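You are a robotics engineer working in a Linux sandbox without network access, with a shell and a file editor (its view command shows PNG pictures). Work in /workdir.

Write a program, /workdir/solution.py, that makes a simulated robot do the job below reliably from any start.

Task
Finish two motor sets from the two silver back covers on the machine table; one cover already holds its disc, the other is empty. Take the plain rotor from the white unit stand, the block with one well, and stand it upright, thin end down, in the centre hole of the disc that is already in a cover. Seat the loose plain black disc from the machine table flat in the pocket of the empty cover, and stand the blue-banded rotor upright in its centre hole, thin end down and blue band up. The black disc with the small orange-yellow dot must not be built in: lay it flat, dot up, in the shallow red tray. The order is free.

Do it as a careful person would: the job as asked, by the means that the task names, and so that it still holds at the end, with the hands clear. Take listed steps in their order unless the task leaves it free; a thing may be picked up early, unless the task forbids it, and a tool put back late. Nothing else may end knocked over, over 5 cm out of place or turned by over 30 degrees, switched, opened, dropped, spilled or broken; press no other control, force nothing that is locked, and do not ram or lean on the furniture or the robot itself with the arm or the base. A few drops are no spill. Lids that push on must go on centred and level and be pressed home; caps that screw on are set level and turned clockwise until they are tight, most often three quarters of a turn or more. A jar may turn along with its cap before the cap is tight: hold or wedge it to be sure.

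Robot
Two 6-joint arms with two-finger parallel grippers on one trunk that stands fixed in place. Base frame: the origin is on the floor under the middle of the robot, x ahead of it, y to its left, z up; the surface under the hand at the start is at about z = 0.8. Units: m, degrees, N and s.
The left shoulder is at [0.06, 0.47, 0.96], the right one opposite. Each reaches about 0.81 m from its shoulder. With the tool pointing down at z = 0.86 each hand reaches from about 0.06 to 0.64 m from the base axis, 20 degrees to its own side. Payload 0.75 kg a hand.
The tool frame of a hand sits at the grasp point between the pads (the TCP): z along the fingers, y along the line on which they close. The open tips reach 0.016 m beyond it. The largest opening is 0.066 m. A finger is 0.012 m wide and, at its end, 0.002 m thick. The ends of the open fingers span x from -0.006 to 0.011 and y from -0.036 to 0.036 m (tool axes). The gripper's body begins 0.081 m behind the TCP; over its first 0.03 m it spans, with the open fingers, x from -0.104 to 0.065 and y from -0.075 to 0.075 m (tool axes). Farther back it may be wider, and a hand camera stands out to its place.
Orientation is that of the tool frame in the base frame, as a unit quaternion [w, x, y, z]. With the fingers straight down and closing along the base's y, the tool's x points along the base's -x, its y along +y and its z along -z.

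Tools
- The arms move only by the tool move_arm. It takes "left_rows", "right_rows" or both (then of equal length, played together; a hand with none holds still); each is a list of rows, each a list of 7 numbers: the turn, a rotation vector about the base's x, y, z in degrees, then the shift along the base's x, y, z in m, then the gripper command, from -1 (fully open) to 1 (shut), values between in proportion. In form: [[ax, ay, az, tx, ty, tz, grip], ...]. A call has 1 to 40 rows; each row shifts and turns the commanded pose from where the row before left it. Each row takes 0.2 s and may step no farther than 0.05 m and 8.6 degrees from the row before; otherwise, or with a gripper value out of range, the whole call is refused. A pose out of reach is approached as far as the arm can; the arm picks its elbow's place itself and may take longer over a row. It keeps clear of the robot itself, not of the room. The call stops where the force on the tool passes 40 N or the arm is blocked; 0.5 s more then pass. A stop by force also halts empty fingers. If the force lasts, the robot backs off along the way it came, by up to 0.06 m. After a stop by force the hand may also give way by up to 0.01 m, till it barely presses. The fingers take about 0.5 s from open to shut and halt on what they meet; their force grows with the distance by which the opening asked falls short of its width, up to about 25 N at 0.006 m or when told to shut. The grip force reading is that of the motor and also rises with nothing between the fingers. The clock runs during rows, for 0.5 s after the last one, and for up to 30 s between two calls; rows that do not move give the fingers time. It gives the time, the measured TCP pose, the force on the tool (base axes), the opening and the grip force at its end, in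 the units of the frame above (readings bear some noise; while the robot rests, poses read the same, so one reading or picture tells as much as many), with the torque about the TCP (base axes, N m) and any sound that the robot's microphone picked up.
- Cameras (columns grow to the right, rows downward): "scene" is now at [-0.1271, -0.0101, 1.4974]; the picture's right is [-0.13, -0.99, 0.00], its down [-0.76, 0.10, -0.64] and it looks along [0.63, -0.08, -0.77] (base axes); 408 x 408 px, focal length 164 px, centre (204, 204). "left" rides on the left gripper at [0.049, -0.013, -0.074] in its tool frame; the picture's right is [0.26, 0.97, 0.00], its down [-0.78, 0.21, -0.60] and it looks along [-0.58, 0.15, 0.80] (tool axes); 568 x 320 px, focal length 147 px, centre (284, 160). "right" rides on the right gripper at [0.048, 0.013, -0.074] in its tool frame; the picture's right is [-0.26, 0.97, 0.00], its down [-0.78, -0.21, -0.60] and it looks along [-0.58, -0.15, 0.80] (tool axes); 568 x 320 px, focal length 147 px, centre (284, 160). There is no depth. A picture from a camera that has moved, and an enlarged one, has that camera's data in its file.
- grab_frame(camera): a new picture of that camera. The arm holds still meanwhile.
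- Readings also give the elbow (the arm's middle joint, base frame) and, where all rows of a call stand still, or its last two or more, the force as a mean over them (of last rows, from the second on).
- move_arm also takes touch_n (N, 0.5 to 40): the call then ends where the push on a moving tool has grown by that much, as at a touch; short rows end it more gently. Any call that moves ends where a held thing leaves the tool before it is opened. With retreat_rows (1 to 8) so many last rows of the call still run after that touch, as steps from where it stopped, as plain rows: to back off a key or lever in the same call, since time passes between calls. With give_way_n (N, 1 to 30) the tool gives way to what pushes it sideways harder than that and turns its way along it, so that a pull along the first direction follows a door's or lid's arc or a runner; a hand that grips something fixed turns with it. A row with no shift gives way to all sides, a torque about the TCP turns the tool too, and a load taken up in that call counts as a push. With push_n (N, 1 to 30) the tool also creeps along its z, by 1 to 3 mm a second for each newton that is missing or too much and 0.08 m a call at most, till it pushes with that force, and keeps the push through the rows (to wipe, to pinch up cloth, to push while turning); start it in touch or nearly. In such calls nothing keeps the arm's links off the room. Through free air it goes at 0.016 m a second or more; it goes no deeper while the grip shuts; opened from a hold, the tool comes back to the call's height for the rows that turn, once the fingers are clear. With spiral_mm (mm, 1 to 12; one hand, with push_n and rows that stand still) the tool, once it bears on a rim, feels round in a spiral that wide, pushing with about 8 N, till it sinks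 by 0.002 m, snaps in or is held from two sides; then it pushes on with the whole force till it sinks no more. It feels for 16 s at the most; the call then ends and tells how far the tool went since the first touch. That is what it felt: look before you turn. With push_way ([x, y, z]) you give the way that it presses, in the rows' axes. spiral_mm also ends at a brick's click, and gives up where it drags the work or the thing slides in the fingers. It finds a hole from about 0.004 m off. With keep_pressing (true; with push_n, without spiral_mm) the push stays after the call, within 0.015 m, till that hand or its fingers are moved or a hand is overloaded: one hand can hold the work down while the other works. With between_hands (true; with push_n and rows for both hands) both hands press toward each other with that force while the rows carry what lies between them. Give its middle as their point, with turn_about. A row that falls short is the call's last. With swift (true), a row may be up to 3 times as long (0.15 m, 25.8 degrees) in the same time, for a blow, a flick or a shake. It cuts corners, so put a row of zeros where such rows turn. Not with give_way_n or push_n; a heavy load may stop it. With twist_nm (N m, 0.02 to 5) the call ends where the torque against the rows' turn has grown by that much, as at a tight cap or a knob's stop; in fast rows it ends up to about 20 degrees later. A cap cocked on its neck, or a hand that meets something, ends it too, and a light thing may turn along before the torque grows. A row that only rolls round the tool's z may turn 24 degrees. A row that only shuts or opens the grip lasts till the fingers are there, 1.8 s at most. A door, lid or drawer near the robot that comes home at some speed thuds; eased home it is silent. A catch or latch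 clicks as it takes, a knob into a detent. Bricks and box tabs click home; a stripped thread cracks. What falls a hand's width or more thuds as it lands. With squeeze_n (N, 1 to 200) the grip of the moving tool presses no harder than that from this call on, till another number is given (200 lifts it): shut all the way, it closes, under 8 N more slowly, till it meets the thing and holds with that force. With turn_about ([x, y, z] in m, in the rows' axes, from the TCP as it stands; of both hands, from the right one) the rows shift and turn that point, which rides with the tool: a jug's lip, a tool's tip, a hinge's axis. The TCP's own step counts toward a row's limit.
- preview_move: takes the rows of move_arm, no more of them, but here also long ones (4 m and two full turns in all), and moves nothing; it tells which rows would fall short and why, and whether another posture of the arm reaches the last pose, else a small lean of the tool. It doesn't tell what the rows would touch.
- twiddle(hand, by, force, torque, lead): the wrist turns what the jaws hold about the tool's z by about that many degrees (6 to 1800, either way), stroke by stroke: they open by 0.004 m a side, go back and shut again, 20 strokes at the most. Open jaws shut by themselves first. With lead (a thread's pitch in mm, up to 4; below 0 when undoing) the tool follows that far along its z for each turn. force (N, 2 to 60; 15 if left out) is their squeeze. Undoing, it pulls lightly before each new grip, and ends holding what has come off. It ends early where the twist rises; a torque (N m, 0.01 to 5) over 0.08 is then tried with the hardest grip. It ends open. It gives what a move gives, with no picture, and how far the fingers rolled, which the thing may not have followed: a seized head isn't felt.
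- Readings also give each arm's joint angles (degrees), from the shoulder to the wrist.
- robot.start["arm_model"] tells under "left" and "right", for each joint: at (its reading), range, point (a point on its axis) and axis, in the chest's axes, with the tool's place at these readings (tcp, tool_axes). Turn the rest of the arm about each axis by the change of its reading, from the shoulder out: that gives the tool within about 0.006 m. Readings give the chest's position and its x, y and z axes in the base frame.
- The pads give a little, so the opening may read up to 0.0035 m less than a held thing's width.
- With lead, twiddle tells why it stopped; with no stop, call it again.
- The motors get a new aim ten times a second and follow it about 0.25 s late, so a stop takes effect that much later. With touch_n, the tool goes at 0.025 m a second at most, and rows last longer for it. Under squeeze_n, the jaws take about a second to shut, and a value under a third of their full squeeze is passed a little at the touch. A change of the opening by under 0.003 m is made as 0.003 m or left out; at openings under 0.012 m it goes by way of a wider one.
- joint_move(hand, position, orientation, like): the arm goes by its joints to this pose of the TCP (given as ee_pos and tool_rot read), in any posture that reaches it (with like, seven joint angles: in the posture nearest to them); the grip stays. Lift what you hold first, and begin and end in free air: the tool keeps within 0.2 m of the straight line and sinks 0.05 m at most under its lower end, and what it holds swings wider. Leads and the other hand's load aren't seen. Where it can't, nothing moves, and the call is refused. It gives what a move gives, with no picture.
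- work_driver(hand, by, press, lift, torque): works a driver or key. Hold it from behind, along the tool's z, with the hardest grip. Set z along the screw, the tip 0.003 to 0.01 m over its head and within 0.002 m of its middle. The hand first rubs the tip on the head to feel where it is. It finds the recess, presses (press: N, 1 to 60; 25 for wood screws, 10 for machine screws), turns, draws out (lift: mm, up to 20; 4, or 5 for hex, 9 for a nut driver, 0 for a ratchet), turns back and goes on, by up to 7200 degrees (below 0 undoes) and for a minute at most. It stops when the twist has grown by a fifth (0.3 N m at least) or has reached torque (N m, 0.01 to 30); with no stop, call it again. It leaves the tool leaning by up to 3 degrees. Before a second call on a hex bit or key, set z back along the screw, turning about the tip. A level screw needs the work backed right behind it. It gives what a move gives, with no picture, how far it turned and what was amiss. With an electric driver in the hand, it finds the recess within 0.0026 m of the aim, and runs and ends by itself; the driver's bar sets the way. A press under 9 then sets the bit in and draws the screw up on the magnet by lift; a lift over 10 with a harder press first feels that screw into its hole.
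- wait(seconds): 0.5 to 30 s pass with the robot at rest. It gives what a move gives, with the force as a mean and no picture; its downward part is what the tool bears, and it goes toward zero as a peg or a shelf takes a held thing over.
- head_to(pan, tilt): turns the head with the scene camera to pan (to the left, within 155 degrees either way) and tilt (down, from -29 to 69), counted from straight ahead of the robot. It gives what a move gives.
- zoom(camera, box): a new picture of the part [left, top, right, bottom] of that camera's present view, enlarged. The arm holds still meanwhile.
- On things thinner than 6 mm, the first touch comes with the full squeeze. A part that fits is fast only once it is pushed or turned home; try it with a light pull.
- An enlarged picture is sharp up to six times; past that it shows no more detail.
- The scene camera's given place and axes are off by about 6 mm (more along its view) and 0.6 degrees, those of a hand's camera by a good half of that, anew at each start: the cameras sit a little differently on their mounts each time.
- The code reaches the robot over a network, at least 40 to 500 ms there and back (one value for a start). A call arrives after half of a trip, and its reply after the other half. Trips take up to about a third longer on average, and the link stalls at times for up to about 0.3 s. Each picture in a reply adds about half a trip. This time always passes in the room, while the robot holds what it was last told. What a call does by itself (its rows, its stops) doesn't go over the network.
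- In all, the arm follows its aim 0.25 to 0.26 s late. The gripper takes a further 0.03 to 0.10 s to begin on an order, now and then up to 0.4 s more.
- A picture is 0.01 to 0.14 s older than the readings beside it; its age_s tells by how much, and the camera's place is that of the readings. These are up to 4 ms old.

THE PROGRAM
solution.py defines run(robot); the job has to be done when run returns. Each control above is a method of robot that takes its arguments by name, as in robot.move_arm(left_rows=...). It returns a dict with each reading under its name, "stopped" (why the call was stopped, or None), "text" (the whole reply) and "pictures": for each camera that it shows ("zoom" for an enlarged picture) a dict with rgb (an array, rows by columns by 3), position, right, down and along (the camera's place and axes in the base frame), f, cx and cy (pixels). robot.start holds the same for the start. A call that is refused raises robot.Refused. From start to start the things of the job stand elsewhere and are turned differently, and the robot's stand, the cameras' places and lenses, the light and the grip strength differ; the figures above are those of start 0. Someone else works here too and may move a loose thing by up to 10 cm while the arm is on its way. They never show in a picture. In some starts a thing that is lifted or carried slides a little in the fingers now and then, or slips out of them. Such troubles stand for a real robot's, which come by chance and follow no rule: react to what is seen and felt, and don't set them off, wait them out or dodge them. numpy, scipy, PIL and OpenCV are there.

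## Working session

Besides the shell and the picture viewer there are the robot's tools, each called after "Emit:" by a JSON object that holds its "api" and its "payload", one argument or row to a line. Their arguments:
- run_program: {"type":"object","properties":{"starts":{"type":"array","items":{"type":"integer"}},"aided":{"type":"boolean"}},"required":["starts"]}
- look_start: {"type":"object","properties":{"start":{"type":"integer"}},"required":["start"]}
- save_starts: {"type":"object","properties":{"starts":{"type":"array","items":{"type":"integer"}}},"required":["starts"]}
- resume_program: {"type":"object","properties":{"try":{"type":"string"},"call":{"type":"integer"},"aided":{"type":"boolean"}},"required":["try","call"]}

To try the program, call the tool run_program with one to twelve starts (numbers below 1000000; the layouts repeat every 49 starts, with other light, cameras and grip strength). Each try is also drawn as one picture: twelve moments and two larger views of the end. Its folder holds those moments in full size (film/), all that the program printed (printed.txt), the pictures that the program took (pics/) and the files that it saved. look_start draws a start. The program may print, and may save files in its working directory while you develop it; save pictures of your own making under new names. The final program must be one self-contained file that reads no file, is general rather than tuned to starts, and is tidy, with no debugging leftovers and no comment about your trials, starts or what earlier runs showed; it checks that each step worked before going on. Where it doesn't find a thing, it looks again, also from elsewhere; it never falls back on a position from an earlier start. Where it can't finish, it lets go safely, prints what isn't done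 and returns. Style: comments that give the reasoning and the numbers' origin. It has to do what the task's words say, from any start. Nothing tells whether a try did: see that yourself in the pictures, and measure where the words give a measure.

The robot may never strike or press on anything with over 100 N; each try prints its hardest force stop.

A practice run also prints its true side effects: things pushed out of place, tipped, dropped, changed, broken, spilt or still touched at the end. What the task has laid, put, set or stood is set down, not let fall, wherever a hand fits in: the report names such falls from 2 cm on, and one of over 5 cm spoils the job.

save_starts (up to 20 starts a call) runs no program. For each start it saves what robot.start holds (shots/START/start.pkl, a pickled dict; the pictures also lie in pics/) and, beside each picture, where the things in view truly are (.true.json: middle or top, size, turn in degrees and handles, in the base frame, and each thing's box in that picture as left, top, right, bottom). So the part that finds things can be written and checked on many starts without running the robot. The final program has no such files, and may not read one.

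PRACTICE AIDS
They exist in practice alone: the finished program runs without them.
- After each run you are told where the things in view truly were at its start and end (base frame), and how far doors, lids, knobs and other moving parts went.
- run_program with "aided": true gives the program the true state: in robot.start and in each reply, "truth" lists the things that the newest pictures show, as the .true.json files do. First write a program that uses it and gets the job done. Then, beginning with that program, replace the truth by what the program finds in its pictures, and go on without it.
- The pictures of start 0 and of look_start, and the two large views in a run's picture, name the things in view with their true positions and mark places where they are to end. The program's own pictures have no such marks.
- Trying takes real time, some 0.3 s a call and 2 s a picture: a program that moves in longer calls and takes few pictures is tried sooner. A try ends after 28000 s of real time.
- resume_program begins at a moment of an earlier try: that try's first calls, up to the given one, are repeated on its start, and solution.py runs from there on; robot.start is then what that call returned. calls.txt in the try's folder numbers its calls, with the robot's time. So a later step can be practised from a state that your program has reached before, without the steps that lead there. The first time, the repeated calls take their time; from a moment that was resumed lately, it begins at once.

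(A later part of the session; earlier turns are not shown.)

```bash
cd /workdir/dev; cat parts/40_belief.py parts/50_arm.py
```

```text
# ---------------------------------------------------------------- what is known, and how well

class Belief:
    """A Kalman filter over named blocks of small corrections."""

    def __init__(self):
        self.mean, self.cov, self.blocks = np.zeros(0), np.zeros((0, 0)), {}

    def reset(self, key, sigma):
        """Make a block zero, with this spread and no tie to the others."""
        if key not in self.blocks:
            self.blocks[key] = np.arange(len(sigma)) + len(self.mean)
            self.mean, self.cov = np.pad(self.mean, (0, len(sigma))), np.pad(self.cov, (0, len(sigma)))
        self.fade(key, 0, sigma)

    def fade(self, key, keep, sigma):
        """Keep this share of a block; the rest becomes unknown again, with spread sigma."""
        index = self.blocks[key]
        self.mean[index] *= keep
        self.cov[index] *= keep
        self.cov[:, index] *= keep
        self.loosen(key, np.sqrt(1 - keep ** 2) * np.asarray(sigma))

    def loosen(self, key, sigma):
        index = self.blocks[key]
        self.cov[index, index] += np.square(sigma)

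    def __getitem__(self, key):
        return self.mean[self.blocks[key]]

    def linearise(self, pose_of, keys):
        """A pose that depends on these blocks, and the Jacobian of its twist."""
        pose, jacobian = pose_of(), np.zeros((6, len(self.mean)))
        for i in np.concatenate([self.blocks[key] for key in keys]):
            self.mean[i] += 1e-5
            jacobian[:, i] = twist_between(pose, pose_of()) / 1e-5
            self.mean[i] -= 1e-5
        return pose, jacobian

    def update(self, pose_of, keys, fit):
        """Take in a fitted outline. Iterated, because the arms' errors reach several degrees."""
        before = self.mean.copy()
        for _ in range(3):
            pose, jacobian = self.linearise(pose_of, keys)
            rows = fit.rows @ jacobian
            news = fit.values - fit.rows @ twist_between(fit.pose, pose) + rows @ (self.mean - before)
            gain = np.linalg.solve(rows @ self.cov @ rows.T + np.eye(len(rows)), rows @ self.cov).T
            self.mean = before + gain @ news
        keep = np.eye(len(self.mean)) - gain @ rows
        self.cov = keep @ self.cov @ keep.T + gain @ gain.T


class Fit:
    """An outline laid on a picture's edges, starting from a pose in the camera's frame.

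    outline_at(pose) gives the rows that show; prior and spread are the expected pose and the
    covariance of its twist. Afterwards rows @ twist = values is what the edges say, in units
    of their own uncertainty, and support is the share of the outline that lies on an edge.
    """

    EDGE_NOISE = 0.8    # px; more than the grain gives, as neighbouring errors go together

    def __init__(self, view, outline_at, pose, prior, spread, misfit):
        self.support, self.count, self.pose = 0.0, 0, pose
        weight = np.linalg.inv(spread + 1e-12 * np.eye(6))
        for reach in (5, 3.5, 2.5, 2, 2):
            points, pixels, normals, looks = in_picture(view, outline_at(self.pose), self.pose)
            if len(points) < 12:
                return
            offset, found = view.find_edges(pixels, normals, looks, reach)
            rates = np.einsum("nk,nkj->nj", normals, view.pixel_rates(points, self.pose[:3, 3]))
            away, step = twist_between(prior, self.pose), np.zeros(6)
            for _ in range(4):      # Cauchy weights leave out edges that belong to other things
                trust = found / (1 + ((offset - rates @ step) / (0.3 * reach)) ** 2)
                weighted = rates.T * trust / self.EDGE_NOISE ** 2
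                step = np.linalg.solve(weighted @ rates + weight, weighted @ offset - weight @ away)
            self.pose, offset = nudged(self.pose, step), offset - rates @ step
        on_edge = found & (np.abs(offset) < 1.0 + 0.15 * MM * view.f / self.pose[2, 3])
        self.support, self.count = on_edge.mean(), int(on_edge.sum())
        self.even_support = np.mean(on_edge * evened(normals))
        away = twist_between(prior, self.pose)
        self.surprise = np.sqrt(away @ weight @ away)
        # Errors that all points share: the model's own (0.1 mm, 0.3 degrees), its misfit (which
        # reads as distance, or as a lean toward the eye), the picture's centre and the blur's
        # bias (0.25 px each).
        sight = self.pose[:3, 3]
        shared = np.c_[rates * spreads(0.1, 0.3), misfit * rates[:, :3] @ sight,
                       misfit * rates[:, 3:] @ np.cross(unit(sight), self.pose[:3, 2]),
                       0.25 * normals, np.full(len(normals), 0.25)]
        noise = np.diag(self.EDGE_NOISE ** 2 / np.maximum(trust, 1e-6)) + shared @ shared.T
        white = np.linalg.solve(np.linalg.cholesky(noise), np.c_[rates, offset])
        basis, self.rows = np.linalg.qr(white[:, :6])
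        self.values = basis.T @ white[:, 6]


def evened(normals):
    """Weights by which a long outline's ends count as much as its sides. Straight clutter
    often fits the sides, but not the ends."""
    rarity = np.einsum("ni,ij,nj->n", normals, np.linalg.inv(normals.T @ normals + np.eye(2)), normals)
    return rarity / rarity.mean()


def in_picture(view, rows, pose):
    """Camera points, pixels, pixel normals and looks of those rows that the picture shows."""
    points = apply(pose, rows[:, :3])
    pixels = view.project(points)
    along, outward = (view.project(points + 1e-4 * rows[:, k:k + 3] @ pose[:3, :3].T) - pixels
                      for k in (3, 6))
    normals = unit(along[:, ::-1] * [1, -1] + 1e-12)
    normals *= np.where((normals * outward).sum(1) < 0, -1, 1)[:, None]
    shown = view.shows(pixels) & (points[:, 2] > 0.02)
    return points[shown], pixels[shown], normals[shown], rows[shown, 9].astype(int)


def search(view, outline_at, pose, spread, tries=80):
    """Where the outline lies best, as (score, pose) with the best first.

    All shifts in the picture that the spread allows are scored; what the spread leaves open
    besides (distance, tilt) is drawn at random, as often as it changes the outline's shape.
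    """
    points = in_picture(view, outline_at(pose), pose)[0]
    if len(points) < 12:
        return []
    rates = view.pixel_rates(points, pose[:3, 3])
    mean_rate = rates.mean(0)
    shift_cov = mean_rate @ spread @ mean_rate.T + np.eye(2)
    by_shift = spread @ mean_rate.T @ np.linalg.inv(shift_cov)
    rest = spread - by_shift @ mean_rate @ spread
    values, vectors = np.linalg.eigh(rest)
    root = vectors * np.sqrt(np.maximum(values, 0))
    change = np.sqrt(((rates @ root) ** 2).sum() / len(points))     # px
    blur = 2.0 if view.f / pose[2, 3] > 2000 else 1.2               # finer than 0.5 mm a pixel?
    reach = min(3.5 * np.sqrt(np.linalg.eigvalsh(shift_cov)[1]) + 2, 160)
    draws = np.random.default_rng(0).normal(size=(int(np.clip(4 * change ** 2, 1, tries)), 6))
    draws[0] = 0
    found = []
    for draw in draws:
        guess = nudged(pose, root @ draw)
        _, pixels, normals, looks = in_picture(view, outline_at(guess), guess)
        if len(pixels) < 0.6 * len(points):
            continue
        scores, shifts = view.score_shifts(pixels, normals, looks, reach, blur, round(blur))
        scores -= 0.004 * ((shifts @ np.linalg.inv(shift_cov)) * shifts).sum(-1)    # prefer the near
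        best = np.unravel_index(scores.argmax(), scores.shape)
        found.append((scores[best], nudged(guess, by_shift @ shifts[best])))
    return sorted(found, key=lambda entry: -entry[0])


def best_fit(view, outline_at, pose, spread, misfit=Shape.misfit):
    """The best supported fit among the search's best guesses, or None."""
    fits = [Fit(view, outline_at, guess, pose, spread, misfit)
            for _, guess in search(view, outline_at, pose, spread)[:6]]
    fits = [fit for fit in fits if fit.count >= 12]
    return max(fits, key=lambda fit: fit.support - 0.004 * fit.surprise ** 2, default=None)


# ---------------------------------------------------------------- one arm

class Arm:
    """Where the tool truly is, and how to bring it somewhere in spite of the joints' friction.

    The joints read wrong by a fixed angle each (zero), the tool lies a little off even then
    (wander), and the camera sits a little off its place (mount). All three are in the belief.
    """

    # Friction holds a joint until the command leads it by this much, either way. The
    # shoulder's grows with its torque.
    PLAY = np.array([0.14, 0.45, 0.42, 0.18, 0.24, 0.2]) * DEG
    PLAY_PER_NM = np.array([0, 0.12, 0, 0.1, 0, 0]) * DEG
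    # How far a joint sinks under a load's torque, and under the arm's own, which is mostly balanced.
    GIVE_PER_NM = np.array([0, 0.38, 0.2, 0.8, 0.5, 0.5]) * DEG
    OWN_GIVE_PER_NM = np.array([0, 0.19, 0.06, 0.8, 0.45, 0]) * DEG
    # A rotor is near the payload. Above about 11.3 N m (as Chain.torques counts them) the
    # shoulder still holds and sinks, but no longer rises.
    SHOULDER_LIMIT = 10.7
    # A joint that is moved at all sticks again about this far from where it should.
    SCATTER = np.array([0.06, 0.11, 0.12, 0.2, 0.2, 0.18]) * DEG
    # Spreads, from the errors that the task states: 2 to 6 degrees at the tool, most of it
    # in the roll of the forearm; 3 mm and 0.3 degrees at the camera.
    ZERO = np.array([1.5, 1.0, 1.2, 3.5, 1.5, 1.5]) * DEG
    WANDER, MOUNT = spreads(1.2, 0.5), spreads(2.5, 0.3)

    def __init__(self, robot, belief, side):
        self.robot, self.belief, self.side = robot, belief, side
        self.chain = Chain(robot.start, side)
        self.keys = [(side, "zero"), (side, "wander"), (side, "mount")]
        for key, sigma in zip(self.keys, (self.ZERO, self.WANDER, self.MOUNT)):
            belief.reset(key, sigma)
        self.read_pose = self.reading(robot.start)
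        self.mount = inverse(self.read_pose) @ View(robot.start["pictures"][side]).read_pose
        self.friction, self.limit = np.ones(6), self.SHOULDER_LIMIT
        self.grip, self.held, self.held_width = -1.0, None, 0.0
        self.borne = 1.0        # the share of the held thing's weight that the arm takes
        self.note(robot.start)
        self.take_over()

    def take_over(self):
        """At the start and after a stop the command counts from the measured pose, though the arm
        has already sunk: by about 0.7 of its sag, as friction bears the rest."""
        sag = twist_between(self.read_pose, self.chain.pose(self.aim(self.joints)))
        self.command, self.bias = self.read_pose, -0.7 * self.as_bias(sag)

    def as_bias(self, twist):
        """The bias of the command is a shift, and a turn in the tool's own axes."""
        return np.r_[twist[:3], twist[3:] @ self.read_pose[:3, :3]]

    def reading(self, reply):
        w, x, y, z = reply[self.side + "_tool_rot"]
        return frame(reply[self.side + "_ee_pos"], Rotation.from_quat([x, y, z, w]).as_matrix())

    def note(self, reply):
        pose = self.reading(reply)
        travel = np.linalg.norm(twist_between(self.read_pose, pose) * [1, 1, 1, 0.2, 0.2, 0.2])
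        self.belief.fade(self.keys[1], np.exp(-travel / 0.25), self.WANDER)
        # The joints are reported to 0.1 degrees, which is a millimetre at the tool; the pose,
        # good to 0.1 mm and 0.07 degrees, supplies the finer part.
        rounded = np.radians(reply[self.side + "_joint angles"])[Chain.JOINTS]
        rough, jacobian = self.chain.jacobian(rounded)
        spread = np.diag(spreads(0.1, 0.07) ** 2) / (0.03 * DEG) ** 2
        self.joints = rounded + jacobian.T @ np.linalg.solve(jacobian @ jacobian.T + spread,
                                                             twist_between(rough, pose))
        self.read_pose = pose
        self.opening = reply[self.side + "_gripper_width"]

    def tool_at(self, joints):
        return nudged(self.chain.pose(joints + self.belief[self.keys[0]]), self.belief[self.keys[1]])

    @property
    def tool(self):
        return self.tool_at(self.joints)

    @property
    def camera_in_tool(self):
        return nudged(self.mount, self.belief[self.keys[2]])

    def in_range(self, joints, leeway=0.0):
        low, high = self.chain.roomy.T
        return ((joints > low - leeway) & (joints < high + leeway)).all()

    def joints_for(self, goal, leeway=0.0):
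        """The readings at which the tool truly is at the goal, or None if there are none."""
        joints = self.chain.solve(nudged(goal, -self.belief[self.keys[1]]))
        if joints is None:
            return None
        joints = joints - self.belief[self.keys[0]]
        return joints if self.in_range(joints, leeway) else None

    def torques(self, joints, thing=None):
        thing = thing or self.held
        return self.chain.torques(joints, self.borne * thing.shape.MASS if thing else 0.0)

    def overload(self, joints, thing=None):
        """By how much the shoulder is too weak to rise here with a thing (or with what it holds)."""
        return sum(self.torques(joints, thing))[1] - self.limit

    def can_go(self, joints, onward):
        return onward[1] >= joints[1] or self.overload(joints) < 0

    def aim(self, joints, way=0.0):
        """The command that holds the joints at these readings, or draws them along a way."""
        own, load = self.torques(joints)
        sag = self.OWN_GIVE_PER_NM * own + self.GIVE_PER_NM * load
        return joints - sag + way * self.friction * (self.PLAY + self.PLAY_PER_NM * np.abs(own + load))

    def send(self, aims):
        """Command these joint angles, a row each."""
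        rows = []
        for aim in aims:
            goal = shifted(self.chain.pose(aim), self.bias[:3]) @ frame(axes=rot(self.bias[3:]))
            step = twist_between(self.command, goal)
            parts = int(max(np.linalg.norm(step[:3]) / 0.048, np.linalg.norm(step[3:]) / (8.3 * DEG))) + 1
            rows += [[*(step[3:] / parts / DEG).tolist(), *(step[:3] / parts).tolist(), self.grip]] * parts
            self.command = goal
        for first in range(0, len(rows), 40):
            reply = self.robot.move_arm(**{self.side + "_rows": rows[first:first + 40]})
            self.note(reply)
            if reply["stopped"]:
                self.take_over()
                raise Trouble(f"the {self.side} arm stopped: {reply['stopped']}")

    def follow(self, path, learn=True):
        """Go through these joint readings.

        Each joint's command leads it by its play and its sag. At the end the lead is taken
        back, or the joint would creep on. What is still missing then corrects the lead.
        """
        path = np.vstack([self.joints, path])
        ways = np.tanh(np.diff(path, axis=0) / (0.01 * DEG))
        aims = [self.aim(joints, way) for joints, way in zip(path[1:], ways)]
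        self.send([self.aim(path[0], 0.8 * ways[0]), *aims, aims[-1], self.aim(path[-1])])
        short = (path[-1] - self.joints) * np.abs(ways[-1])
        if short[1] < -1.5 * DEG and self.overload(self.joints) > -1.5:     # it stalls sooner than thought
            self.limit += min(0, self.overload(self.joints) - 0.4)
        elif learn:
            if np.abs(path[-1] - path[0]).max() < 2 * DEG:  # the sag is unchanged, so doubt the friction too
                play = np.abs(aims[-1] - self.aim(path[-1])) + 0.1 * DEG
                self.friction = np.clip(self.friction + 0.25 * ways[-1] * short / play, 0.7, 1.4)
                short = 0.6 * short
            self.bias = self.bias + self.as_bias(self.chain.jacobian(self.joints)[1] @ (0.7 * short))
            self.bias = np.clip(self.bias, -spreads((25, 25, 45), 6), spreads(25, 6))

    def miss(self, joints, part, goal):
        """What a part (a frame in the tool) lacks of a goal, as a twist, and its Jacobian.

        Discs and rotors are round, so a turn about the part's z does not count as a miss.
        """
        tool, jacobian = self.tool_at(joints), self.chain.jacobian(joints + self.belief[self.keys[0]])[1]
        pose = tool @ part
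        jacobian[:3] += np.cross(jacobian[3:].T, pose[:3, 3] - tool[:3, 3]).T
        return np.r_[goal[:3, 3] - pose[:3, 3], np.cross(pose[:3, 2], goal[:3, 2])], jacobian

    def step_by(self, chosen, error, jacobian, tolerance):
        """The step of some joints that best removes an error, and what it is expected to leave."""
        error, rates = error / tolerance, jacobian * chosen / tolerance[:, None]
        step = np.linalg.solve(rates.T @ rates + np.eye(6) / (3 * DEG) ** 2, rates.T @ error)
        return step, ((error - rates @ step) ** 2).sum() + ((rates * self.SCATTER) ** 2).sum()

    def line(self, part, goal, step=10 * MM, tolerance=spreads(0.1, (0.1, 0.1, 3)), learn=True):
        """Bring a part straight to a goal. Where the shoulder cannot rise, the hand swings
        round the part's axis, which lets the elbow do the lifting."""
        start = self.tool @ part
        twist = self.miss(self.joints, part, goal)[0]
        count = int(max(np.linalg.norm(twist[:3]) / step, np.linalg.norm(twist[3:]) / (3 * DEG))) + 1
        path = [self.joints]
        for k in range(count):
            waypoint = nudged(start, twist * (k + 1) / count)
            for chosen in (1, 1, 1, 1, 1, 1), (1, 0, 1, 1, 1, 1):
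                joints = path[-1]
                for _ in range(3):
                    joints = joints + self.step_by(chosen, *self.miss(joints, part, waypoint), tolerance)[0]
                if self.can_go(path[-1], joints):
                    break
            if not self.in_range(joints, 10 * DEG):
                raise Trouble(f"the {self.side} arm does not reach")
            path.append(joints)
        self.follow(path[1:], learn)

    def shift(self, shift, **options):
        part = upright_at(self.tool)
        self.line(part, shifted(self.tool @ part, shift), **options)

    def drag(self, shift):
        """Slide the held thing over the table, which bears most of its weight."""
        self.borne = 0.3
        try:
            self.shift(shift, step=5 * MM, learn=False)
        finally:
            self.borne = 1.0

    def edge_toward(self, part, goal, tolerance):
        """A small move, by those joints whose help is worth more than their scatter."""
        miss = self.miss(self.joints, part, goal)
        options = [self.step_by(chosen, *miss, tolerance) for chosen in itertools.product((0, 1), repeat=6)][1:]
        ends = (self.joints + step for step, _ in sorted(options, key=lambda option: option[1]))
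        self.follow([next(end for end in ends if self.can_go(self.joints, end))])

    def settle(self, part, goal, tolerance, tries=6):
        """Correct until a part is within the tolerance of its goal; whether it is."""
        for count in range(tries + 1):
            error = self.miss(self.joints, part, goal)[0] / tolerance
            if max(np.hypot(*error[:2]), np.abs(error[2:]).max()) < 1:
                return True
            if count < tries:
                self.edge_toward(part, goal, tolerance)
        return False

    def arc(self, part):
        """How a part moves for each unit that the shoulder alone raises it."""
        rates = self.miss(self.joints, part, self.tool)[1][:3, 1]
        return rates / rates[2]

    def dip(self, part, goal):
        """Lower a part to a goal's height by the shoulder alone, on its known arc.

        Two joints never break free together, and the part would stray by 2 mm on the way.
        """
        error, jacobian = self.miss(self.joints, part, goal)
        self.follow([self.joints + np.eye(6)[1] * max(error[2] / jacobian[2, 1], 0.1 * DEG)], learn=False)

    def set_jaws(self, opening):
        """Open to a width, or shut with 0. The command is linear from 66 mm to nothing."""
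        self.grip = float(np.clip(1 - opening / (33 * MM), -1, 1))
        self.send([self.aim(self.joints)] * 4)
```

```bash
cd /workdir/dev; cat parts/60_world.py
```

```text
# ---------------------------------------------------------------- seeing the things

class Thing:
    """A part with its pose: on the table, in a hand (holder), or in a cover or the tray (host).

    It moves with its holder or host. Its correction is in its own axes.
    """

    def __init__(self, belief, name, shape):
        self.belief, self.name, self.bare_shape = belief, name, shape
        self.family = next(kind for kind in (Disc, Cover, Rotor, Stand, Tray) if issubclass(shape, kind))
        self.base = self.holder = self.host = self.last_pose = None
        self.is_seated = False      # a disc that is known to lie flat in its cover's pocket
        self.is_shy = False         # a hand's camera has found it where the head did not
        self.wrong = []             # places where it was believed to be and could not be had

    def put(self, pose, sigma, holder=None, host=None):
        self.holder, self.host, self.is_shy = holder, host, False
        self.base = inverse(self.carrier_pose) @ pose
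        self.belief.reset(self.name, sigma)

    def lose(self):
        """Its place is no longer known. It may only be hidden, so the arms keep off where it stood."""
        if self.holder:
            self.holder.held = None
        self.last_pose = None if self.holder or self.is_shy else self.pose
        self.base = self.holder = self.host = None

    @property
    def in_cover(self):
        return self.host is not None and self.host.family is Cover

    @property
    def shape(self):
        return SeatedDisc if self.family is Disc and self.in_cover else self.bare_shape

    @property
    def is_known(self):
        return self.base is not None

    @property
    def local(self):
        twist = self.belief[self.name]
        return self.base @ frame(twist[:3], rot(twist[3:]))

    @property
    def keys(self):
        carrier = self.holder or self.host
        return [self.name] + (carrier.keys if carrier else [])

    @property
    def carrier_pose(self):
        return self.holder.tool if self.holder else self.host.pose if self.host else np.eye(4)

    @property
    def pose(self):
        return self.carrier_pose @ self.local

    @property
    def place(self):
        return self.pose[:3, 3]

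    @property
    def lowest(self):
        return apply(self.pose, self.shape.surface())[:, 2].min()

    def sliding(self, shift_mm, turn_degrees):
        """Spread of a move over the table, in the thing's axes."""
        upward = np.abs(self.pose[2, :3]).round()
        return spreads(shift_mm * (1 - upward), turn_degrees * upward)


class Eye:
    """A camera; it takes enlarged pictures of given places."""

    def __init__(self, robot, belief, arm, arms):
        self.robot, self.belief, self.arm, self.arms_in_view = robot, belief, arm, [arm] if arm else arms
        self.name = arm.side if arm else "scene"
        self.whole = View(robot.start["pictures"][self.name])
        self.keys = arm.keys if arm else ["scene"]
        if not arm:
            belief.reset("scene", spreads((6, 6, 10), 0.6))     # as the task states

    @property
    def pose(self):
        if self.arm:
            return self.arm.tool @ self.arm.camera_in_tool
        twist = self.belief["scene"]
        return self.whole.read_pose @ frame(twist[:3], rot(twist[3:]))

    def bounds(self, points):
        """Corners of the part of the whole picture in which these points lie."""
        pixels = np.clip(self.whole.project(apply(inverse(self.pose), points)), 0, self.whole.size)
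        return pixels.min(0), pixels.max(0)

    def zoom(self, corner, size):
        return self.robot.zoom(camera=self.name, box=np.r_[corner, corner + size].tolist())["pictures"]["zoom"]

    def masked(self, view):
        """The view with those fingers marked that are nearer than what they hold."""
        view.hidden[:] = 0
        for arm in self.arms_in_view:
            tool = inverse(self.pose) @ arm.tool
            for finger in Gripper.on_both(Gripper.HULL, arm.opening):
                if np.linalg.norm(apply(tool, finger).mean(0)) < np.linalg.norm(tool[:3, 3]):
                    hull = cv2.convexHull(np.rint(view.project(apply(tool, finger))).astype(np.int32))
                    cv2.fillConvexPoly(view.hidden, hull, 1)
                    cv2.polylines(view.hidden, [hull], True, 1, thickness=9)
        return view

    def close_up(self, points, margin):
        """The points with a margin (px of the whole picture), enlarged six times at the most."""
        low, high = self.bounds(points)
        size = self.whole.size * np.clip(((high - low + 2 * margin) / self.whole.size).max(), 1 / 6, 1)
        return self.masked(View(self.zoom(np.clip((low + high - size) / 2, 0, self.whole.size - size), size)))

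    def panorama(self, points):
        """Enlarged tiles joined to one picture; each is scaled to the whole picture's exposure."""
        size = self.whole.size // (4 if self.arm else 6)
        low, high = self.bounds(points)
        counts = np.clip(np.ceil((high - low) / size), 1, self.whole.size // size).astype(int)
        first = np.clip((low + high - counts * size) // 2, 0, self.whole.size - counts * size).astype(int)
        whole = self.robot.grab_frame(camera=self.name)["pictures"][self.name]["rgb"]
        corners = [first + size * [i, j] for j in range(counts[1]) for i in range(counts[0])]
        tiles = [self.zoom(corner, size) for corner in corners]
        parts = [tile["rgb"] * whole[v:v + size[1], u:u + size[0]].mean() / tile["rgb"].mean()
                 for tile, (u, v) in zip(tiles, corners)]
        rows = [np.hstack(parts[k:k + counts[0]]) for k in range(0, len(parts), counts[0])]
        return self.masked(View({**tiles[0], "rgb": np.vstack(rows).astype(np.float32)}))


class World:
    """The arms, the cameras and the things, and all looking."""

    # The part of the table that is searched: what the hands can reach, in cells of 12 cm.
    CELLS = np.array(list(itertools.product(np.arange(0.27, 0.8, 0.12), np.arange(-0.48, 0.49, 0.12), [0])))

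    def __init__(self, robot):
        self.belief = belief = Belief()
        self.arms = [Arm(robot, belief, side) for side in ("right", "left")]
        self.eyes = {arm: Eye(robot, belief, arm, self.arms) for arm in [None] + self.arms}
        self.measured, self.front = set(), self.find_front(self.eyes[None].whole)
        self.things = [Thing(belief, name, shape) for name, shape in (
            ("stand", Stand), ("tray", Tray), ("filled cover", Cover), ("empty cover", EmptyCover),
            ("built-in disc", Disc), ("plain disc", Disc), ("dotted disc", Disc),
            ("blue-banded rotor", BlueRotor), ("plain rotor", Rotor))]
        (self.stand, self.tray, self.filled_cover, self.empty_cover, self.built_in_disc,
         self.plain_disc, self.dotted_disc, self.blue_rotor, self.plain_rotor) = self.things
        self.built_in_disc.is_seated = True

    @staticmethod
    def find_front(view):
        """The x of the table's near edge: where the head's picture grows brighter all across."""
        xs, ys = np.meshgrid(np.arange(0.17, 0.4, 2 * MM), np.arange(-0.25, 0.25, 0.01), indexing="ij")
        points = apply(inverse(view.read_pose), np.stack([xs, ys, 0 * xs + TABLE_Z], -1))
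        brightness = sample(view.rgb, view.project(points)).mean(2)
        steps = np.median(brightness[10:] - brightness[:-10], axis=1)
        return xs[5:-5, 0][steps > 0.8 * steps.max()].mean()

    def known(self, *left_out):
        return [thing for thing in self.things if thing.is_known and thing not in left_out]

    def with_contents(self, thing):
        return [thing] + [part for part in self.things if part.host is thing]

    def lose(self, thing):
        for part in reversed(self.with_contents(thing)):
            part.lose()

    def doubt(self, thing):
        """Give up a thing's place, and trust that place less in later searches."""
        thing.wrong.append(thing.place)
        self.lose(thing)

    def screens(self, thing):
        """The neighbours that may hide part of a thing."""
        return [(inverse(other.pose) @ thing.pose, other.shape.cylinders) for other in self.known(thing)
                if len(other.shape.cylinders) and np.linalg.norm(other.place - thing.place) < 0.25]

    def expect(self, eye, thing):
        """The thing's pose before a camera: as a function of the belief, its blocks, and its spread."""
        def pose_of():
            return inverse(eye.pose) @ thing.pose
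        keys = list(dict.fromkeys(eye.keys + thing.keys))
        jacobian = self.belief.linearise(pose_of, keys)[1]
        return pose_of, keys, jacobian @ self.belief.cov @ jacobian.T

    def match(self, view, eye, thing):
        """The thing's outline fitted near where it is believed to be, or None if it is not there."""
        pose_of, _, spread = self.expect(eye, thing)
        screens = self.screens(thing)
        fit = best_fit(view, lambda pose: thing.shape.edges(pose, screens), pose_of(), spread, thing.shape.misfit)
        return fit if fit and fit.support > 0.5 and fit.surprise < 5.5 else None

    def measure(self, view, eye, thing):
        fit = self.match(view, eye, thing)
        if fit:
            self.belief.update(*self.expect(eye, thing)[:2], fit)
        return fit

    def sweep(self, view, eye, thing):
        """Poses on the table at which the picture looks like a thing, the likeliest first."""
        shape, peaks, poses = thing.shape, [], []
        above = view.from_above(eye.pose, self.CELLS.min(0) - 0.18, self.CELLS.max(0) + 0.18, 0.85 * MM)
        for cell, yaw in itertools.product(self.CELLS, shape.yaws):
            pose = inverse(above.read_pose) @ frame(cell, rot(yaw * UP)) @ shape.resting
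            _, pixels, normals, looks = in_picture(above, shape.edges(pose)[::2], pose)
            if len(pixels) > 12:
                per_metre = above.f / pose[2, 3]
                scores, shifts = above.score_shifts(pixels, normals, looks, 0.062 * per_metre, 1.2, 2, evened(normals))
                is_peak = (scores > 0.2) & (scores == cv2.dilate(scores, np.ones((21, 21))))
                peaks += [(score, pose, shift / per_metre) for score, shift in zip(scores[is_peak], shifts[is_peak])]
        twins = [inverse(other.pose) for other in self.known(thing) if other.family is thing.family]
        for _, pose, shift in sorted(peaks, key=lambda peak: -peak[0])[:3000]:
            pose = above.read_pose @ shifted(pose, np.r_[shift, 0])
            if (len(poses) < 12 and pose[0, 3] > self.front - 15 * MM
                    and all(np.linalg.norm((pose - other) @ [0, 0, 0.03, 1]) > 0.02 for other in poses)
                    and all(shape.gap((into @ pose)[None, :3, 3]) > 5 * MM for into in twins)
                    and shape.has_colour(view, inverse(eye.pose) @ pose)):
                poses.append(pose)
        return poses

    def in_view(self, arm, thing, view=None):
        """The outline points of a thing and its contents that a camera should see, in its frame."""
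        eye, points = self.eyes[arm], []
        view = view or eye.masked(eye.whole)
        for part in self.with_contents(thing):
            pose = inverse(eye.pose) @ part.pose
            points.append(in_picture(view, part.shape.edges(pose, self.screens(part)), pose)[0])
        return np.vstack(points)

    def look(self, arm, thing):
        """Measure a thing with a hand's camera, or the head's; whether it shows where it should.

        What a hand holds is measured in the same picture, which ties the two together best.
        So is what a cover holds, which shows that the cover is there as well as its outline does.
        """
        eye, points = self.eyes[arm], self.in_view(arm, thing)
        if len(points) < 20:
            return False
        pose_of, _, spread = self.expect(eye, thing)
        rates = eye.whole.pixel_rates(points, pose_of()[:3, 3])
        margin = 3 + 3 * np.sqrt(np.einsum("nki,ij,nkj->nk", rates, spread, rates).max())
        view = eye.close_up(apply(eye.pose, points), margin)
        shows = any([self.measure(view, eye, part) for part in self.with_contents(thing)])
        for load in self.known(thing):
            if load.holder and len(self.in_view(arm, load, view)) > 0.6 * len(self.in_view(arm, load)):
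                self.measure(view, eye, load)
        return shows

    def confirm(self, arm, thing):
        """Look at a thing that may have shifted; a wider second look comes before giving it up.

        False if it is out of the camera's view.
        """
        if len(self.in_view(arm, thing)) < 20:
            return False
        for width in (1, 5):
            if thing.holder:    # the pads fix it across the jaws; it can slide and swing between them
                self.belief.loosen(thing.name, width * spreads((1.5, 0.15, 1.5), (0.8, 2.5, 0)))
            else:
                self.belief.loosen(thing.name, width * thing.sliding(1.5, 1.5))
            if self.look(arm, thing):
                return True
        if not thing.holder:
            self.doubt(thing)
        elif thing.family is Rotor:
            self.find_in_hand(arm)
        raise Trouble(f"the {self.eyes[arm].name} camera does not show the {thing.name} where it should be")

    def find_in_hand(self, arm):
        """Search with both cameras for a rotor that has slid or swung far in the fingers.

        The opening tells which of its steps they hold. It has swung toward hanging, or its foot
        has dragged. If no camera shows it, the least change is supposed.
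        """
        rotor, before, sigma = arm.held, arm.held.pose, spreads((5, 0.5, 5), (1.5, 6, 0))
        hanging = angle_about([0, 1, 0], rotor.local[:3, 2], arm.tool[2, :3])
        swings = np.arange(min(0, hanging) // (15 * DEG) - 1, max(0, hanging) // (15 * DEG) + 3) * 15 * DEG
        guesses = sorted((arm.tool @ frame(Gripper.PAD, rot([0, swing, 0]) @ rotor.local[:3, :3]) @ frame(-height * UP)
                          for swing in swings for height in Rotor.heights_for(arm.opening)),
                         key=lambda guess: np.linalg.norm((guess - before) @ Rotor.foot[:, 3]))
        points = np.vstack([apply(guess, Rotor.surface()) for guess in guesses])
        views = [(eye.close_up(points, 3), eye) for eye in (self.eyes[None], self.eyes[arm])]

        def support(guess):
            rotor.put(guess, sigma, arm)
            return sum(fit.support - 0.01 * fit.surprise ** 2 for view in views if (fit := self.match(*view, rotor)))

        rotor.put(max(guesses, key=support), sigma, arm)
        arm.held_width = arm.opening
        for view in views:
            self.measure(*view, rotor)

    def look_round(self, arm, count, *left_out):
        """Measure the things nearest to a hand. They are its landmarks and its obstacles."""
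        near = sorted((thing for thing in self.known(self.tray, *left_out) if not (thing.holder or thing.host)),
                      key=lambda thing: np.linalg.norm(thing.place - arm.tool[:3, 3]))
        for thing in near:
            if count and self.look(arm, thing):
                count -= 1

    def measure_fingers(self, arm):
        """Find the camera's true place on the hand from where it sees the fingertips, once."""
        def pose_of():
            return inverse(arm.camera_in_tool)
        if arm in self.measured:
            return
        rows, eye, keys = Gripper.outline(arm.opening), self.eyes[arm], arm.keys[2:]
        view = eye.close_up(apply(arm.tool, rows[:, :3]), 10)
        view.hidden[:] = 0
        pose, jacobian = self.belief.linearise(pose_of, keys)
        fit = best_fit(view, lambda _: rows, pose, jacobian @ self.belief.cov @ jacobian.T)
        if fit and fit.support > 0.8:
            self.belief.update(pose_of, keys, fit)
            self.measured.add(arm)

    def is_free(self, thing, pose, least):
        """Whether a disc or rotor at this pose would be at least so far from the other things."""
        return thing.family not in (Disc, Rotor) or all(
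            other.shape.gap(apply(inverse(other.pose) @ pose, thing.shape.surface())).min() > least
            for other in self.known(thing))

    def is_itself(self, view, thing, pose):
        """Tell look-alikes apart by their colour, the dot, the band, and the disc in the cover."""
        if not thing.shape.has_colour(view, pose, self.screens(thing)):
            return False
        if thing in (self.plain_disc, self.dotted_disc):    # the dot is a fiftieth of the face
            return (view.share("yellow", apply(pose, Disc.spots)) > 0.006) == (thing is self.dotted_disc)
        if thing is self.plain_rotor:
            return not BlueRotor.has_colour(view, pose)
        if thing is self.filled_cover and thing.last_pose is None:
            return view.share("black", apply(pose @ Cover.seat, Disc.spots)) > 0.35
        return True

    def whereabouts(self, view, eye, thing):
        """Groups of guesses for a missing thing: (pose, host, how far it may slide, whether it may slope).

        A thing that has fallen may lie on another, and aslant. That is the last thing to suppose.
        """
        def raised(pose, height):
            """Nearer to the camera, on the same line of sight."""
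            sight = (eye.pose - pose)[:3, 3]
            return shifted(pose, sight * height / sight[2])

        covers = [cover for cover in (self.filled_cover, self.empty_cover) if cover.is_known]
        stands = [self.stand] if self.stand.is_known else []
        if thing.is_seated:
            own = self.filled_cover if thing is self.built_in_disc else self.empty_cover
            yield [(own.pose @ Cover.seat, own, 1.5, False)] if own.is_known else []
            return
        if thing.family is Rotor:
            yield [(cover.pose @ Rotor.on_foot, cover, 0.7, False) for cover in covers]
            yield [(stand.pose @ Stand.seat, None, 8, False) for stand in stands]
        swept = [(pose, None) for pose in self.sweep(view, eye, thing)]
        if thing.family is Disc and self.tray.is_known:
            swept = [(raised(pose, Tray.FLOOR), self.tray) if Tray.holds(inverse(self.tray.pose) @ pose)
                     else (pose, None) for pose, _ in swept]
        yield [(pose, host, 8, False) for pose, host in swept if self.is_free(thing, pose, -8 * MM)]
        if thing.family not in (Disc, Rotor):
            return
        yield [(raised(pose, Stand.TOP), None, 8, False) for (pose, _), stand in itertools.product(swept, stands)
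               if np.hypot(*(raised(pose, Stand.TOP) - stand.pose)[:2, 3]) < 1.3 * Stand.HALF]
        if thing.family is Disc:
            yield [(shifted(cover.pose @ Cover.seat, 5 * MM * UP), cover, 8, True) for cover in covers]
        else:       # with its foot only in the disc, a rotor leans by 17 degrees
            yield [(cover.pose @ frame(Cover.FLOOR * UP, rot(axis * 17 * DEG)) @ Rotor.on_foot, cover, 3, True)
                   for cover in covers for axis in circle(10)]
        yield [(raised(pose, height * MM), host, 8, True) for pose, host in swept for height in (8, 24, 40)]

    def find(self, view, eye, thing):
        """Search a picture for a thing whose place is not known."""
        def suppose(pose, host, play, slopes):
            thing.put(pose, spreads(0.3, 0.2), host=host)
            self.belief.loosen(thing.name, thing.sliding(play, 0.75 * play))
            if slopes:
                self.belief.loosen(thing.name, spreads(4 if host else 8, (8, 8, 0)))

        def credit(fit, slopes):
            """The support, less what chance adds to an outline that may slope, and less for each
            time that the place has proved wrong. In a coarse or cut view clutter fits too."""
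            place = (eye.pose @ fit.pose)[:3, 3]
            rows = thing.shape.edges(fit.pose, self.screens(thing))
            if (fit.pose[2, 3] / view.f > 1.4 * MM or len(in_picture(view, rows, fit.pose)[0]) < 0.8 * len(rows)
                    or not self.is_itself(view, thing, fit.pose)
                    or any(np.linalg.norm(place - other.place) < 0.035 and other.family is thing.family
                           and not (slopes and other.is_seated) for other in self.known(thing))):
                return 0.0
            wrong = sum(np.linalg.norm(place - other) < 0.04 for other in thing.wrong)
            return fit.even_support - 0.07 * slopes - 0.04 * wrong

        found, most = [], 0.0
        for group in self.whereabouts(view, eye, thing):
            for guess in group:
                suppose(*guess)
                fit = self.match(view, eye, thing)
                if fit and (worth := credit(fit, guess[3])) > 0.45:
                    away = 0 if thing.last_pose is None else np.linalg.norm((guess[0] - thing.last_pose)[:3, 3])
                    found.append((worth - 0.01 * fit.surprise ** 2 - away, guess, fit))
                    most = max(most, worth)
            thing.base = thing.host = None
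            if most > thing.shape.sure:
                break
        if found:
            _, (*guess, slopes), fit = max(found, key=lambda entry: entry[0])
            suppose(*guess, slopes)
            if not thing.in_cover:      # the guess is from this same picture, so it is no knowledge
                self.belief.loosen(thing.name, thing.sliding(100, 30))
            self.belief.update(*self.expect(eye, thing)[:2], fit)
            if slopes:      # one view does not settle that
                self.belief.loosen(thing.name, spreads(4, (5, 5, 0)))
            thing.is_shy = eye.arm is not None

    def survey(self, arm=None, recheck=True):
        """Search the table from the head or from a hand for what is missing. With recheck, each
        thing is first looked for at its last place, unless its neighbours hide most of it."""
        eye = self.eyes[arm]
        view = eye.panorama(self.CELLS + TABLE_Z * UP)
        for thing in self.things if recheck else ():
            if thing.is_known and thing.shape is not SeatedDisc:
                pose = inverse(eye.pose) @ thing.pose
                is_bare = len(thing.shape.edges(pose, self.screens(thing))) > 0.6 * len(thing.shape.edges(pose))
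                if not thing.in_cover:
                    self.belief.loosen(thing.name, thing.sliding(2, 2))
                if not self.measure(view, eye, thing) and is_bare and not thing.is_shy:
                    self.lose(thing)
        for thing in self.things:
            if not thing.is_known:
                self.find(view, eye, thing)
```

```bash
cd /workdir/dev; cat parts/70_plans.py
```

```text
# ---------------------------------------------------------------- choosing grips and ways

HEADINGS = [rot(angle * DEG * UP) for angle in range(0, 360, 15)]
RIM_BELOW_TIPS = 2.5 * MM   # a gripped disc stands out this far below the fingertips


def is_disc(thing):
    return thing.family is Disc


def is_lying(thing, pose):
    return not is_disc(thing) and abs(pose[2, 2]) < 0.5


def opening_for(thing):
    """Discs need the whole opening; a rotor gets 7 mm a side, which fits between neighbours."""
    return 66 * MM if is_disc(thing) else 2 * Rotor.RADIUS + 14 * MM


def grips_of(thing):
    """Tool poses in a thing's frame, the jaws along its y, each with a penalty in mm of room."""
    grips = []
    if is_disc(thing):
        for lean in (5, 15, 25, 35, 45):    # leaning reaches farther, but holds less of the rim
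            axes = attitude(0, lean * DEG)
            lowest = axes @ [Gripper.TIP_X[1], 0, Gripper.TIP]
            contact = axes @ [(1.2 + lean / 15) * MM, 0, Gripper.TIP]
            place = -contact[0], 0, RIM_BELOW_TIPS - Disc.THICKNESS - lowest[2]
            grips.append((frame(place, axes), 0.15 * abs(lean - 12)))
        return grips
    # A rotor is held at its centre of mass, 5 mm up the body. At about 50 degrees of lean the
    # camera sees the foot and the hole, and the hand's body clears the rotor's top.
    for lean in (40, 45, 50, 55, 60, 65, 75, 90, 110):
        axes = attitude(0, lean * DEG)
        grips.append((frame(5 * MM * UP - axes @ Gripper.PAD, axes), 0.1 * abs(lean - 48) + 0.25 * max(0, lean - 55)))
    return grips


def way_out(thing, pose, tool):
    """The shift that takes the open fingers just clear of a thing."""
    if is_disc(thing):
        return 15 * MM * UP
    return 42 * MM * UP if is_lying(thing, pose) else -52 * MM * tool[:3, 2]


class Berth:
    """Where a thing is to be set down: poses whose places count from an anchor, if there is one."""

    def __init__(self, anchor, poses, touching=(), rise=35 * MM):
        self.anchor, self.poses, self.touching, self.rise = anchor, poses, touching, rise

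    def pose(self, choice, height=0.0):
        return shifted(choice, (self.anchor.place if self.anchor else 0) + height * UP)


class Planner:
    """Picks hands, grips and ways by the room that they leave."""

    AMPLE, LEAST = 15 * MM, -2 * MM     # a neighbour that is nudged by 2 mm comes to no harm
    POOR, DETOUR = -3, 5                # a merit at which a detour is weighed, and what that costs

    def __init__(self, world):
        self.world, self.tried = world, collections.Counter()

    def room(self, arm, joints, opening, load=None, touching=(), floor=0.0):
        """The least gap between the arm and the things. load is (thing, its pose in the tool).

        Fingers and load may touch the things named. Unknown things on the table (racks, a scale)
        are flat, so a floor above the table keeps the arm off them.
        """
        tool, (_, axis_points, _) = arm.tool_at(joints), arm.chain.forward(joints)
        shares = np.linspace(0, 1, 7)[:, None]
        links = np.vstack([axis_points[2] + shares * (axis_points[4] - axis_points[2]),
                           apply(tool, np.outer([-0.15, -0.18], UP))])
        body = np.vstack([np.c_[apply(tool, Gripper.BODY[:, :3]), Gripper.BODY[:, 3]],
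                          np.c_[links, np.full(len(links), 42 * MM)]])
        hand = Gripper.fingers(opening)
        if load:
            hand = np.vstack([hand, apply(load[1], load[0].shape.surface())])
        hand = apply(tool, hand)
        gaps = [(body[:, 2] - body[:, 3]).min() - TABLE_Z - 22 * MM, hand[:, 2].min() - floor]
        for thing in self.world.things:
            pose = thing.pose if thing.is_known else thing.last_pose
            if pose is None or (load and thing is load[0]):
                continue
            into = inverse(pose)
            gaps.append((thing.shape.gap(apply(into, body[:, :3])) - body[:, 3]).min())
            if thing not in touching and np.linalg.norm((pose - tool)[:3, 3]) < 0.3:
                gaps.append(thing.shape.gap(apply(into, hand)).min())
        return min(gaps)

    @staticmethod
    def strain(joints, tool):
        """What counts against a posture (in mm of room): a straight elbow or wrist, long rolls,
        and a hand that points back from beyond the parts, where the machine's controls are."""
        _, _, elbow, roll, bend, spin = np.abs(joints) / DEG
        return (6 * max(0, 2 - elbow / 24) + 8 * max(0, 1.8 - bend / 20) + roll / 35 + spin / 60
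                + 10 * max(0, -tool[0, 2]))

    def way_in(self, arm, thing, pose, grip):
        """A lying rotor that is too far out to be lifted is first drawn in over the table.

        Gives the shoulder's overload after the best such shift, and the shift.
        """
        options, load = [], (thing, inverse(grip))
        for angle in 0, 30, -30, 60, -60:
            for shift in np.outer(np.arange(0, 0.17, 0.015), -rot(angle * DEG * UP)[:, 0]):
                joints = arm.joints_for(shifted(pose @ grip, shift), 10 * DEG)
                if joints is None or shift.any() and (pose[0, 3] + shift[0] < self.world.front + 60 * MM
                                                      or self.room(arm, joints, 2 * Rotor.RADIUS, load) < 4 * MM):
                    break
                options.append((arm.overload(joints, thing), shift))
                if options[-1][0] < -0.5:
                    break
        return min(options, default=(np.inf, 0 * UP),
                   key=lambda option: max(option[0], -0.5) + 3 * np.abs(option[1]).sum())

    def merit(self, arm, thing, pose, grip, rise, touching, taking):
        """Room at a grip on a thing in this pose (mm), less the strain of the posture."""
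        tool = pose @ grip
        out = way_out(thing, pose, tool)
        postures = [arm.joints_for(shifted(tool, shift)) for shift in (0, out, rise * UP)]
        if any(joints is None for joints in postures):
            return -np.inf
        load = None if taking else (thing, inverse(grip))
        room = self.room(arm, postures[0], opening_for(thing), load, (thing, *touching))
        if room < self.LEAST:
            return -np.inf
        overload, strain = arm.overload(postures[0], thing), self.strain(postures[0], tool)
        if is_lying(thing, pose):
            if taking and overload > -0.5:
                overload, shift = self.way_in(arm, thing, pose, grip)
                strain += 20 * np.linalg.norm(shift) + 15 * max(0, overload - 0.3)
        elif overload > -0.3:       # to swing round the thing the hand must be aslant
            aslant = np.cross(unit((tool[:3, 3] - arm.chain.shoulder) * [1, 1, 0]), tool[:3, 2])[2]
            strain += 30 * max(0, 0.4 - abs(aslant))
        if not (taking or is_disc(thing) or is_lying(thing, pose)):     # the head has to see it from the side
            sight = unit((pose - self.world.eyes[None].pose)[:3, 3] * [1, 1, 0])
            strain += 15 * max(0, 0.8 - abs(np.cross(sight, tool[:3, 0] * [1, 1, 0] / np.hypot(*tool[:2, 0]))[2]))
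        return min(room, self.AMPLE) / MM - strain - 3 * max(0, overload + 0.5) - 6 * max(0, overload - 1.5)

    def best_stance(self, arm, thing, pose, grip):
        """The turn about the thing's own axis from which it is best taken: (merit, turn)."""
        turns = [np.eye(3)] if is_lying(thing, pose) else HEADINGS
        return max(((self.merit(arm, thing, pose @ frame(axes=turn), grip, 45 * MM, (), True), frame(axes=turn))
                    for turn in turns), key=lambda option: option[0])

    def best_choice(self, arm, thing, grip, berth):
        """The pose of a berth that is best reached with a grip: (merit, pose)."""
        return max(((self.merit(arm, thing, berth.pose(choice), grip, berth.rise, berth.touching, False), choice)
                    for choice in berth.poses), key=lambda option: option[0], default=(-np.inf, None))

    def plan(self, thing, berth):
        """The best (arm, grip, stance) to take a thing with, and a spare berth if it is better
        laid there first and taken anew. None if no hand can take it.

        The harder end of a way counts most, and a grip that has failed before counts less.
        """
        grips = grips_of(thing)
        hands = [(arm, number) for arm in self.world.arms for number in range(len(grips))]

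        def best_hand(takings, settings):
            return max(((0.7 * min(takings[hand], settings[hand]) + 0.15 * (takings[hand] + settings[hand])
                         - grips[hand[1]][1] - 2 * self.tried[thing, hand], hand) for hand in hands),
                       key=lambda option: option[0])

        def takings_at(pose, which=hands):
            return {hand: self.best_stance(hand[0], thing, pose, grips[hand[1]][0])[0] if hand in which else -np.inf
                    for hand in hands}

        def settings_at(place, which=hands):
            return {hand: self.best_choice(hand[0], thing, grips[hand[1]][0], place)[0] if hand in which else -np.inf
                    for hand in hands}

        takings, settings = takings_at(thing.pose), settings_at(berth)
        (merit, hand), spare = best_hand(takings, settings), None
        if merit < self.POOR:
            can_take, can_set = ([hand for hand in hands if merits[hand] > -np.inf] for merits in (takings, settings))
            for place in self.spare_berths(thing):
                first, first_hand = best_hand(takings, settings_at(place, can_take))
                if first - self.DETOUR > merit:
                    second = best_hand(takings_at(place.poses[0], can_set), settings)[0]
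                    if min(first, second) - self.DETOUR > merit:
                        merit, hand, spare = min(first, second) - self.DETOUR, first_hand, place
        if merit == -np.inf:
            return None
        self.tried[thing, hand] += 1
        arm, grip = hand[0], grips[hand[1]][0]
        return (arm, grip, self.best_stance(arm, thing, thing.pose, grip)[1]), spare

    def pointer(self, places, touching):
        """The arm and the tool's axes with which the fingertips best reach all these places."""
        options = []
        for arm, turn, lean in itertools.product(self.world.arms, HEADINGS, (5, 20, 35)):
            axes = turn @ attitude(0, lean * DEG)
            postures = [arm.joints_for(frame(place, axes) @ inverse(Gripper.POINT)) for place in places]
            if all(joints is not None for joints in postures):
                room = min(self.AMPLE, *(self.room(arm, joints, 0, touching=touching) for joints in postures))
                if room > self.LEAST:
                    options.append((room / MM - self.strain(postures[0], axes) - 0.1 * lean, (arm, axes)))
        if not options:
            raise Trouble("no fingertip gets there")
        return max(options, key=lambda option: option[0])[1]

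    def spare_berths(self, thing):
        """Free places on the near part of the table, between the arms. A disc's turn is left open."""
        world = self.world
        for place in itertools.product(world.front + np.array([0.07, 0.11]), np.arange(-0.2, 0.21, 0.08), [0]):
            poses = [frame(place, turn) @ thing.family.resting for turn in HEADINGS[::2]]
            for choices in [poses] if is_disc(thing) else [[pose] for pose in poses]:
                if (world.is_free(thing, choices[0], 15 * MM)
                        and apply(choices[0], thing.shape.surface())[:, 0].min() > world.front):
                    yield Berth(None, choices)

    def rise_to_clear(self, thing):
        """How far a held thing has to go straight up to be free of the table and its neighbours."""
        for rise in np.arange(0, 80, 5) * MM:
            if (thing.lowest + rise > TABLE_Z + 35 * MM
                    and self.world.is_free(thing, shifted(thing.pose, rise * UP), 15 * MM)):
                break
        return rise

    def free_room(self, arm, joints, floor=10 * MM):
        """The room on a way. A load stays over the table, in case it slips."""
        if not arm.held:
            return self.room(arm, joints, arm.opening, floor=TABLE_Z + floor)
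        return min(self.room(arm, joints, arm.opening, (arm.held, arm.held.local), floor=TABLE_Z + floor),
                   arm.tool_at(joints)[0, 3] - self.world.front - 10 * MM)

    def relieve(self, arm):
        """Draw a load in with wrist and elbow until the shoulder can lift it."""
        steps = np.array([(0, 0, *step, 0) for step in itertools.product((-1, 0, 1), (-4, 0, 4), (-3, 0, 3))]) * DEG
        path, least = [arm.joints], min(self.free_room(arm, arm.joints, 25 * MM), 15 * MM) - 2 * MM
        while arm.overload(path[-1]) > -0.2:
            now = arm.overload(path[-1])
            lighter = (joints for joints in sorted(path[-1] + steps, key=arm.overload)
                       if arm.overload(joints) < now - 0.01 and arm.in_range(joints, 3 * DEG))
            onward = next((joints for joints in lighter if self.free_room(arm, joints, 25 * MM) > least), None)
            if onward is None:
                break
            path.append(onward)
        if len(path) > 1:
            arm.follow(path[1:])

    def travel(self, arm, goal):
        """Go by the joints, raising the shoulder at either end no more than the way needs."""
        if arm.held:
            self.relieve(arm)
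        start, end = arm.joints, arm.joints_for(goal, 10 * DEG)
        if end is None:
            raise Trouble(f"the {arm.side} arm does not reach")
        ends = np.array([arm.tool[:3, 3], goal[:3, 3]])
        at_ends = np.array([self.free_room(arm, start), self.free_room(arm, end)])
        shoulder, best = np.eye(6)[1] * DEG, (-np.inf, None)
        for first, last in sorted(itertools.product((0, 3, 6, 10, 15, 22, 30), repeat=2), key=sum):
            corners, path, spare = [start, start - first * shoulder, end - last * shoulder, end], [start], np.inf
            for a, b in zip(corners, corners[1:]):      # rows of 4 degrees a joint, 2 at the arm's root
                count = int(np.ceil(np.abs((b - a) / [2, 2, 2.5, 4, 4, 5]).max() / DEG))
                path += [a + (b - a) * (k + 1) / count for k in range(count)]
            for before, joints in zip(path, path[1:]):  # 25 mm to spare, or less close to an end that has less
                away = np.linalg.norm(ends - arm.tool_at(joints)[:3, 3], axis=1)
                spare = min(spare, self.free_room(arm, joints) - min(25 * MM, *(at_ends + 0.25 * away - 3 * MM)),
                            np.inf if arm.can_go(before, joints) else -14 * MM)
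                if spare < best[0]:
                    break
            best = max(best, (spare, path[1:]), key=lambda option: option[0])
            if spare >= 0:
                break
        if best[0] < -15 * MM:
            raise Trouble(f"the {arm.side} arm has no clear way")
        arm.follow(best[1])
```

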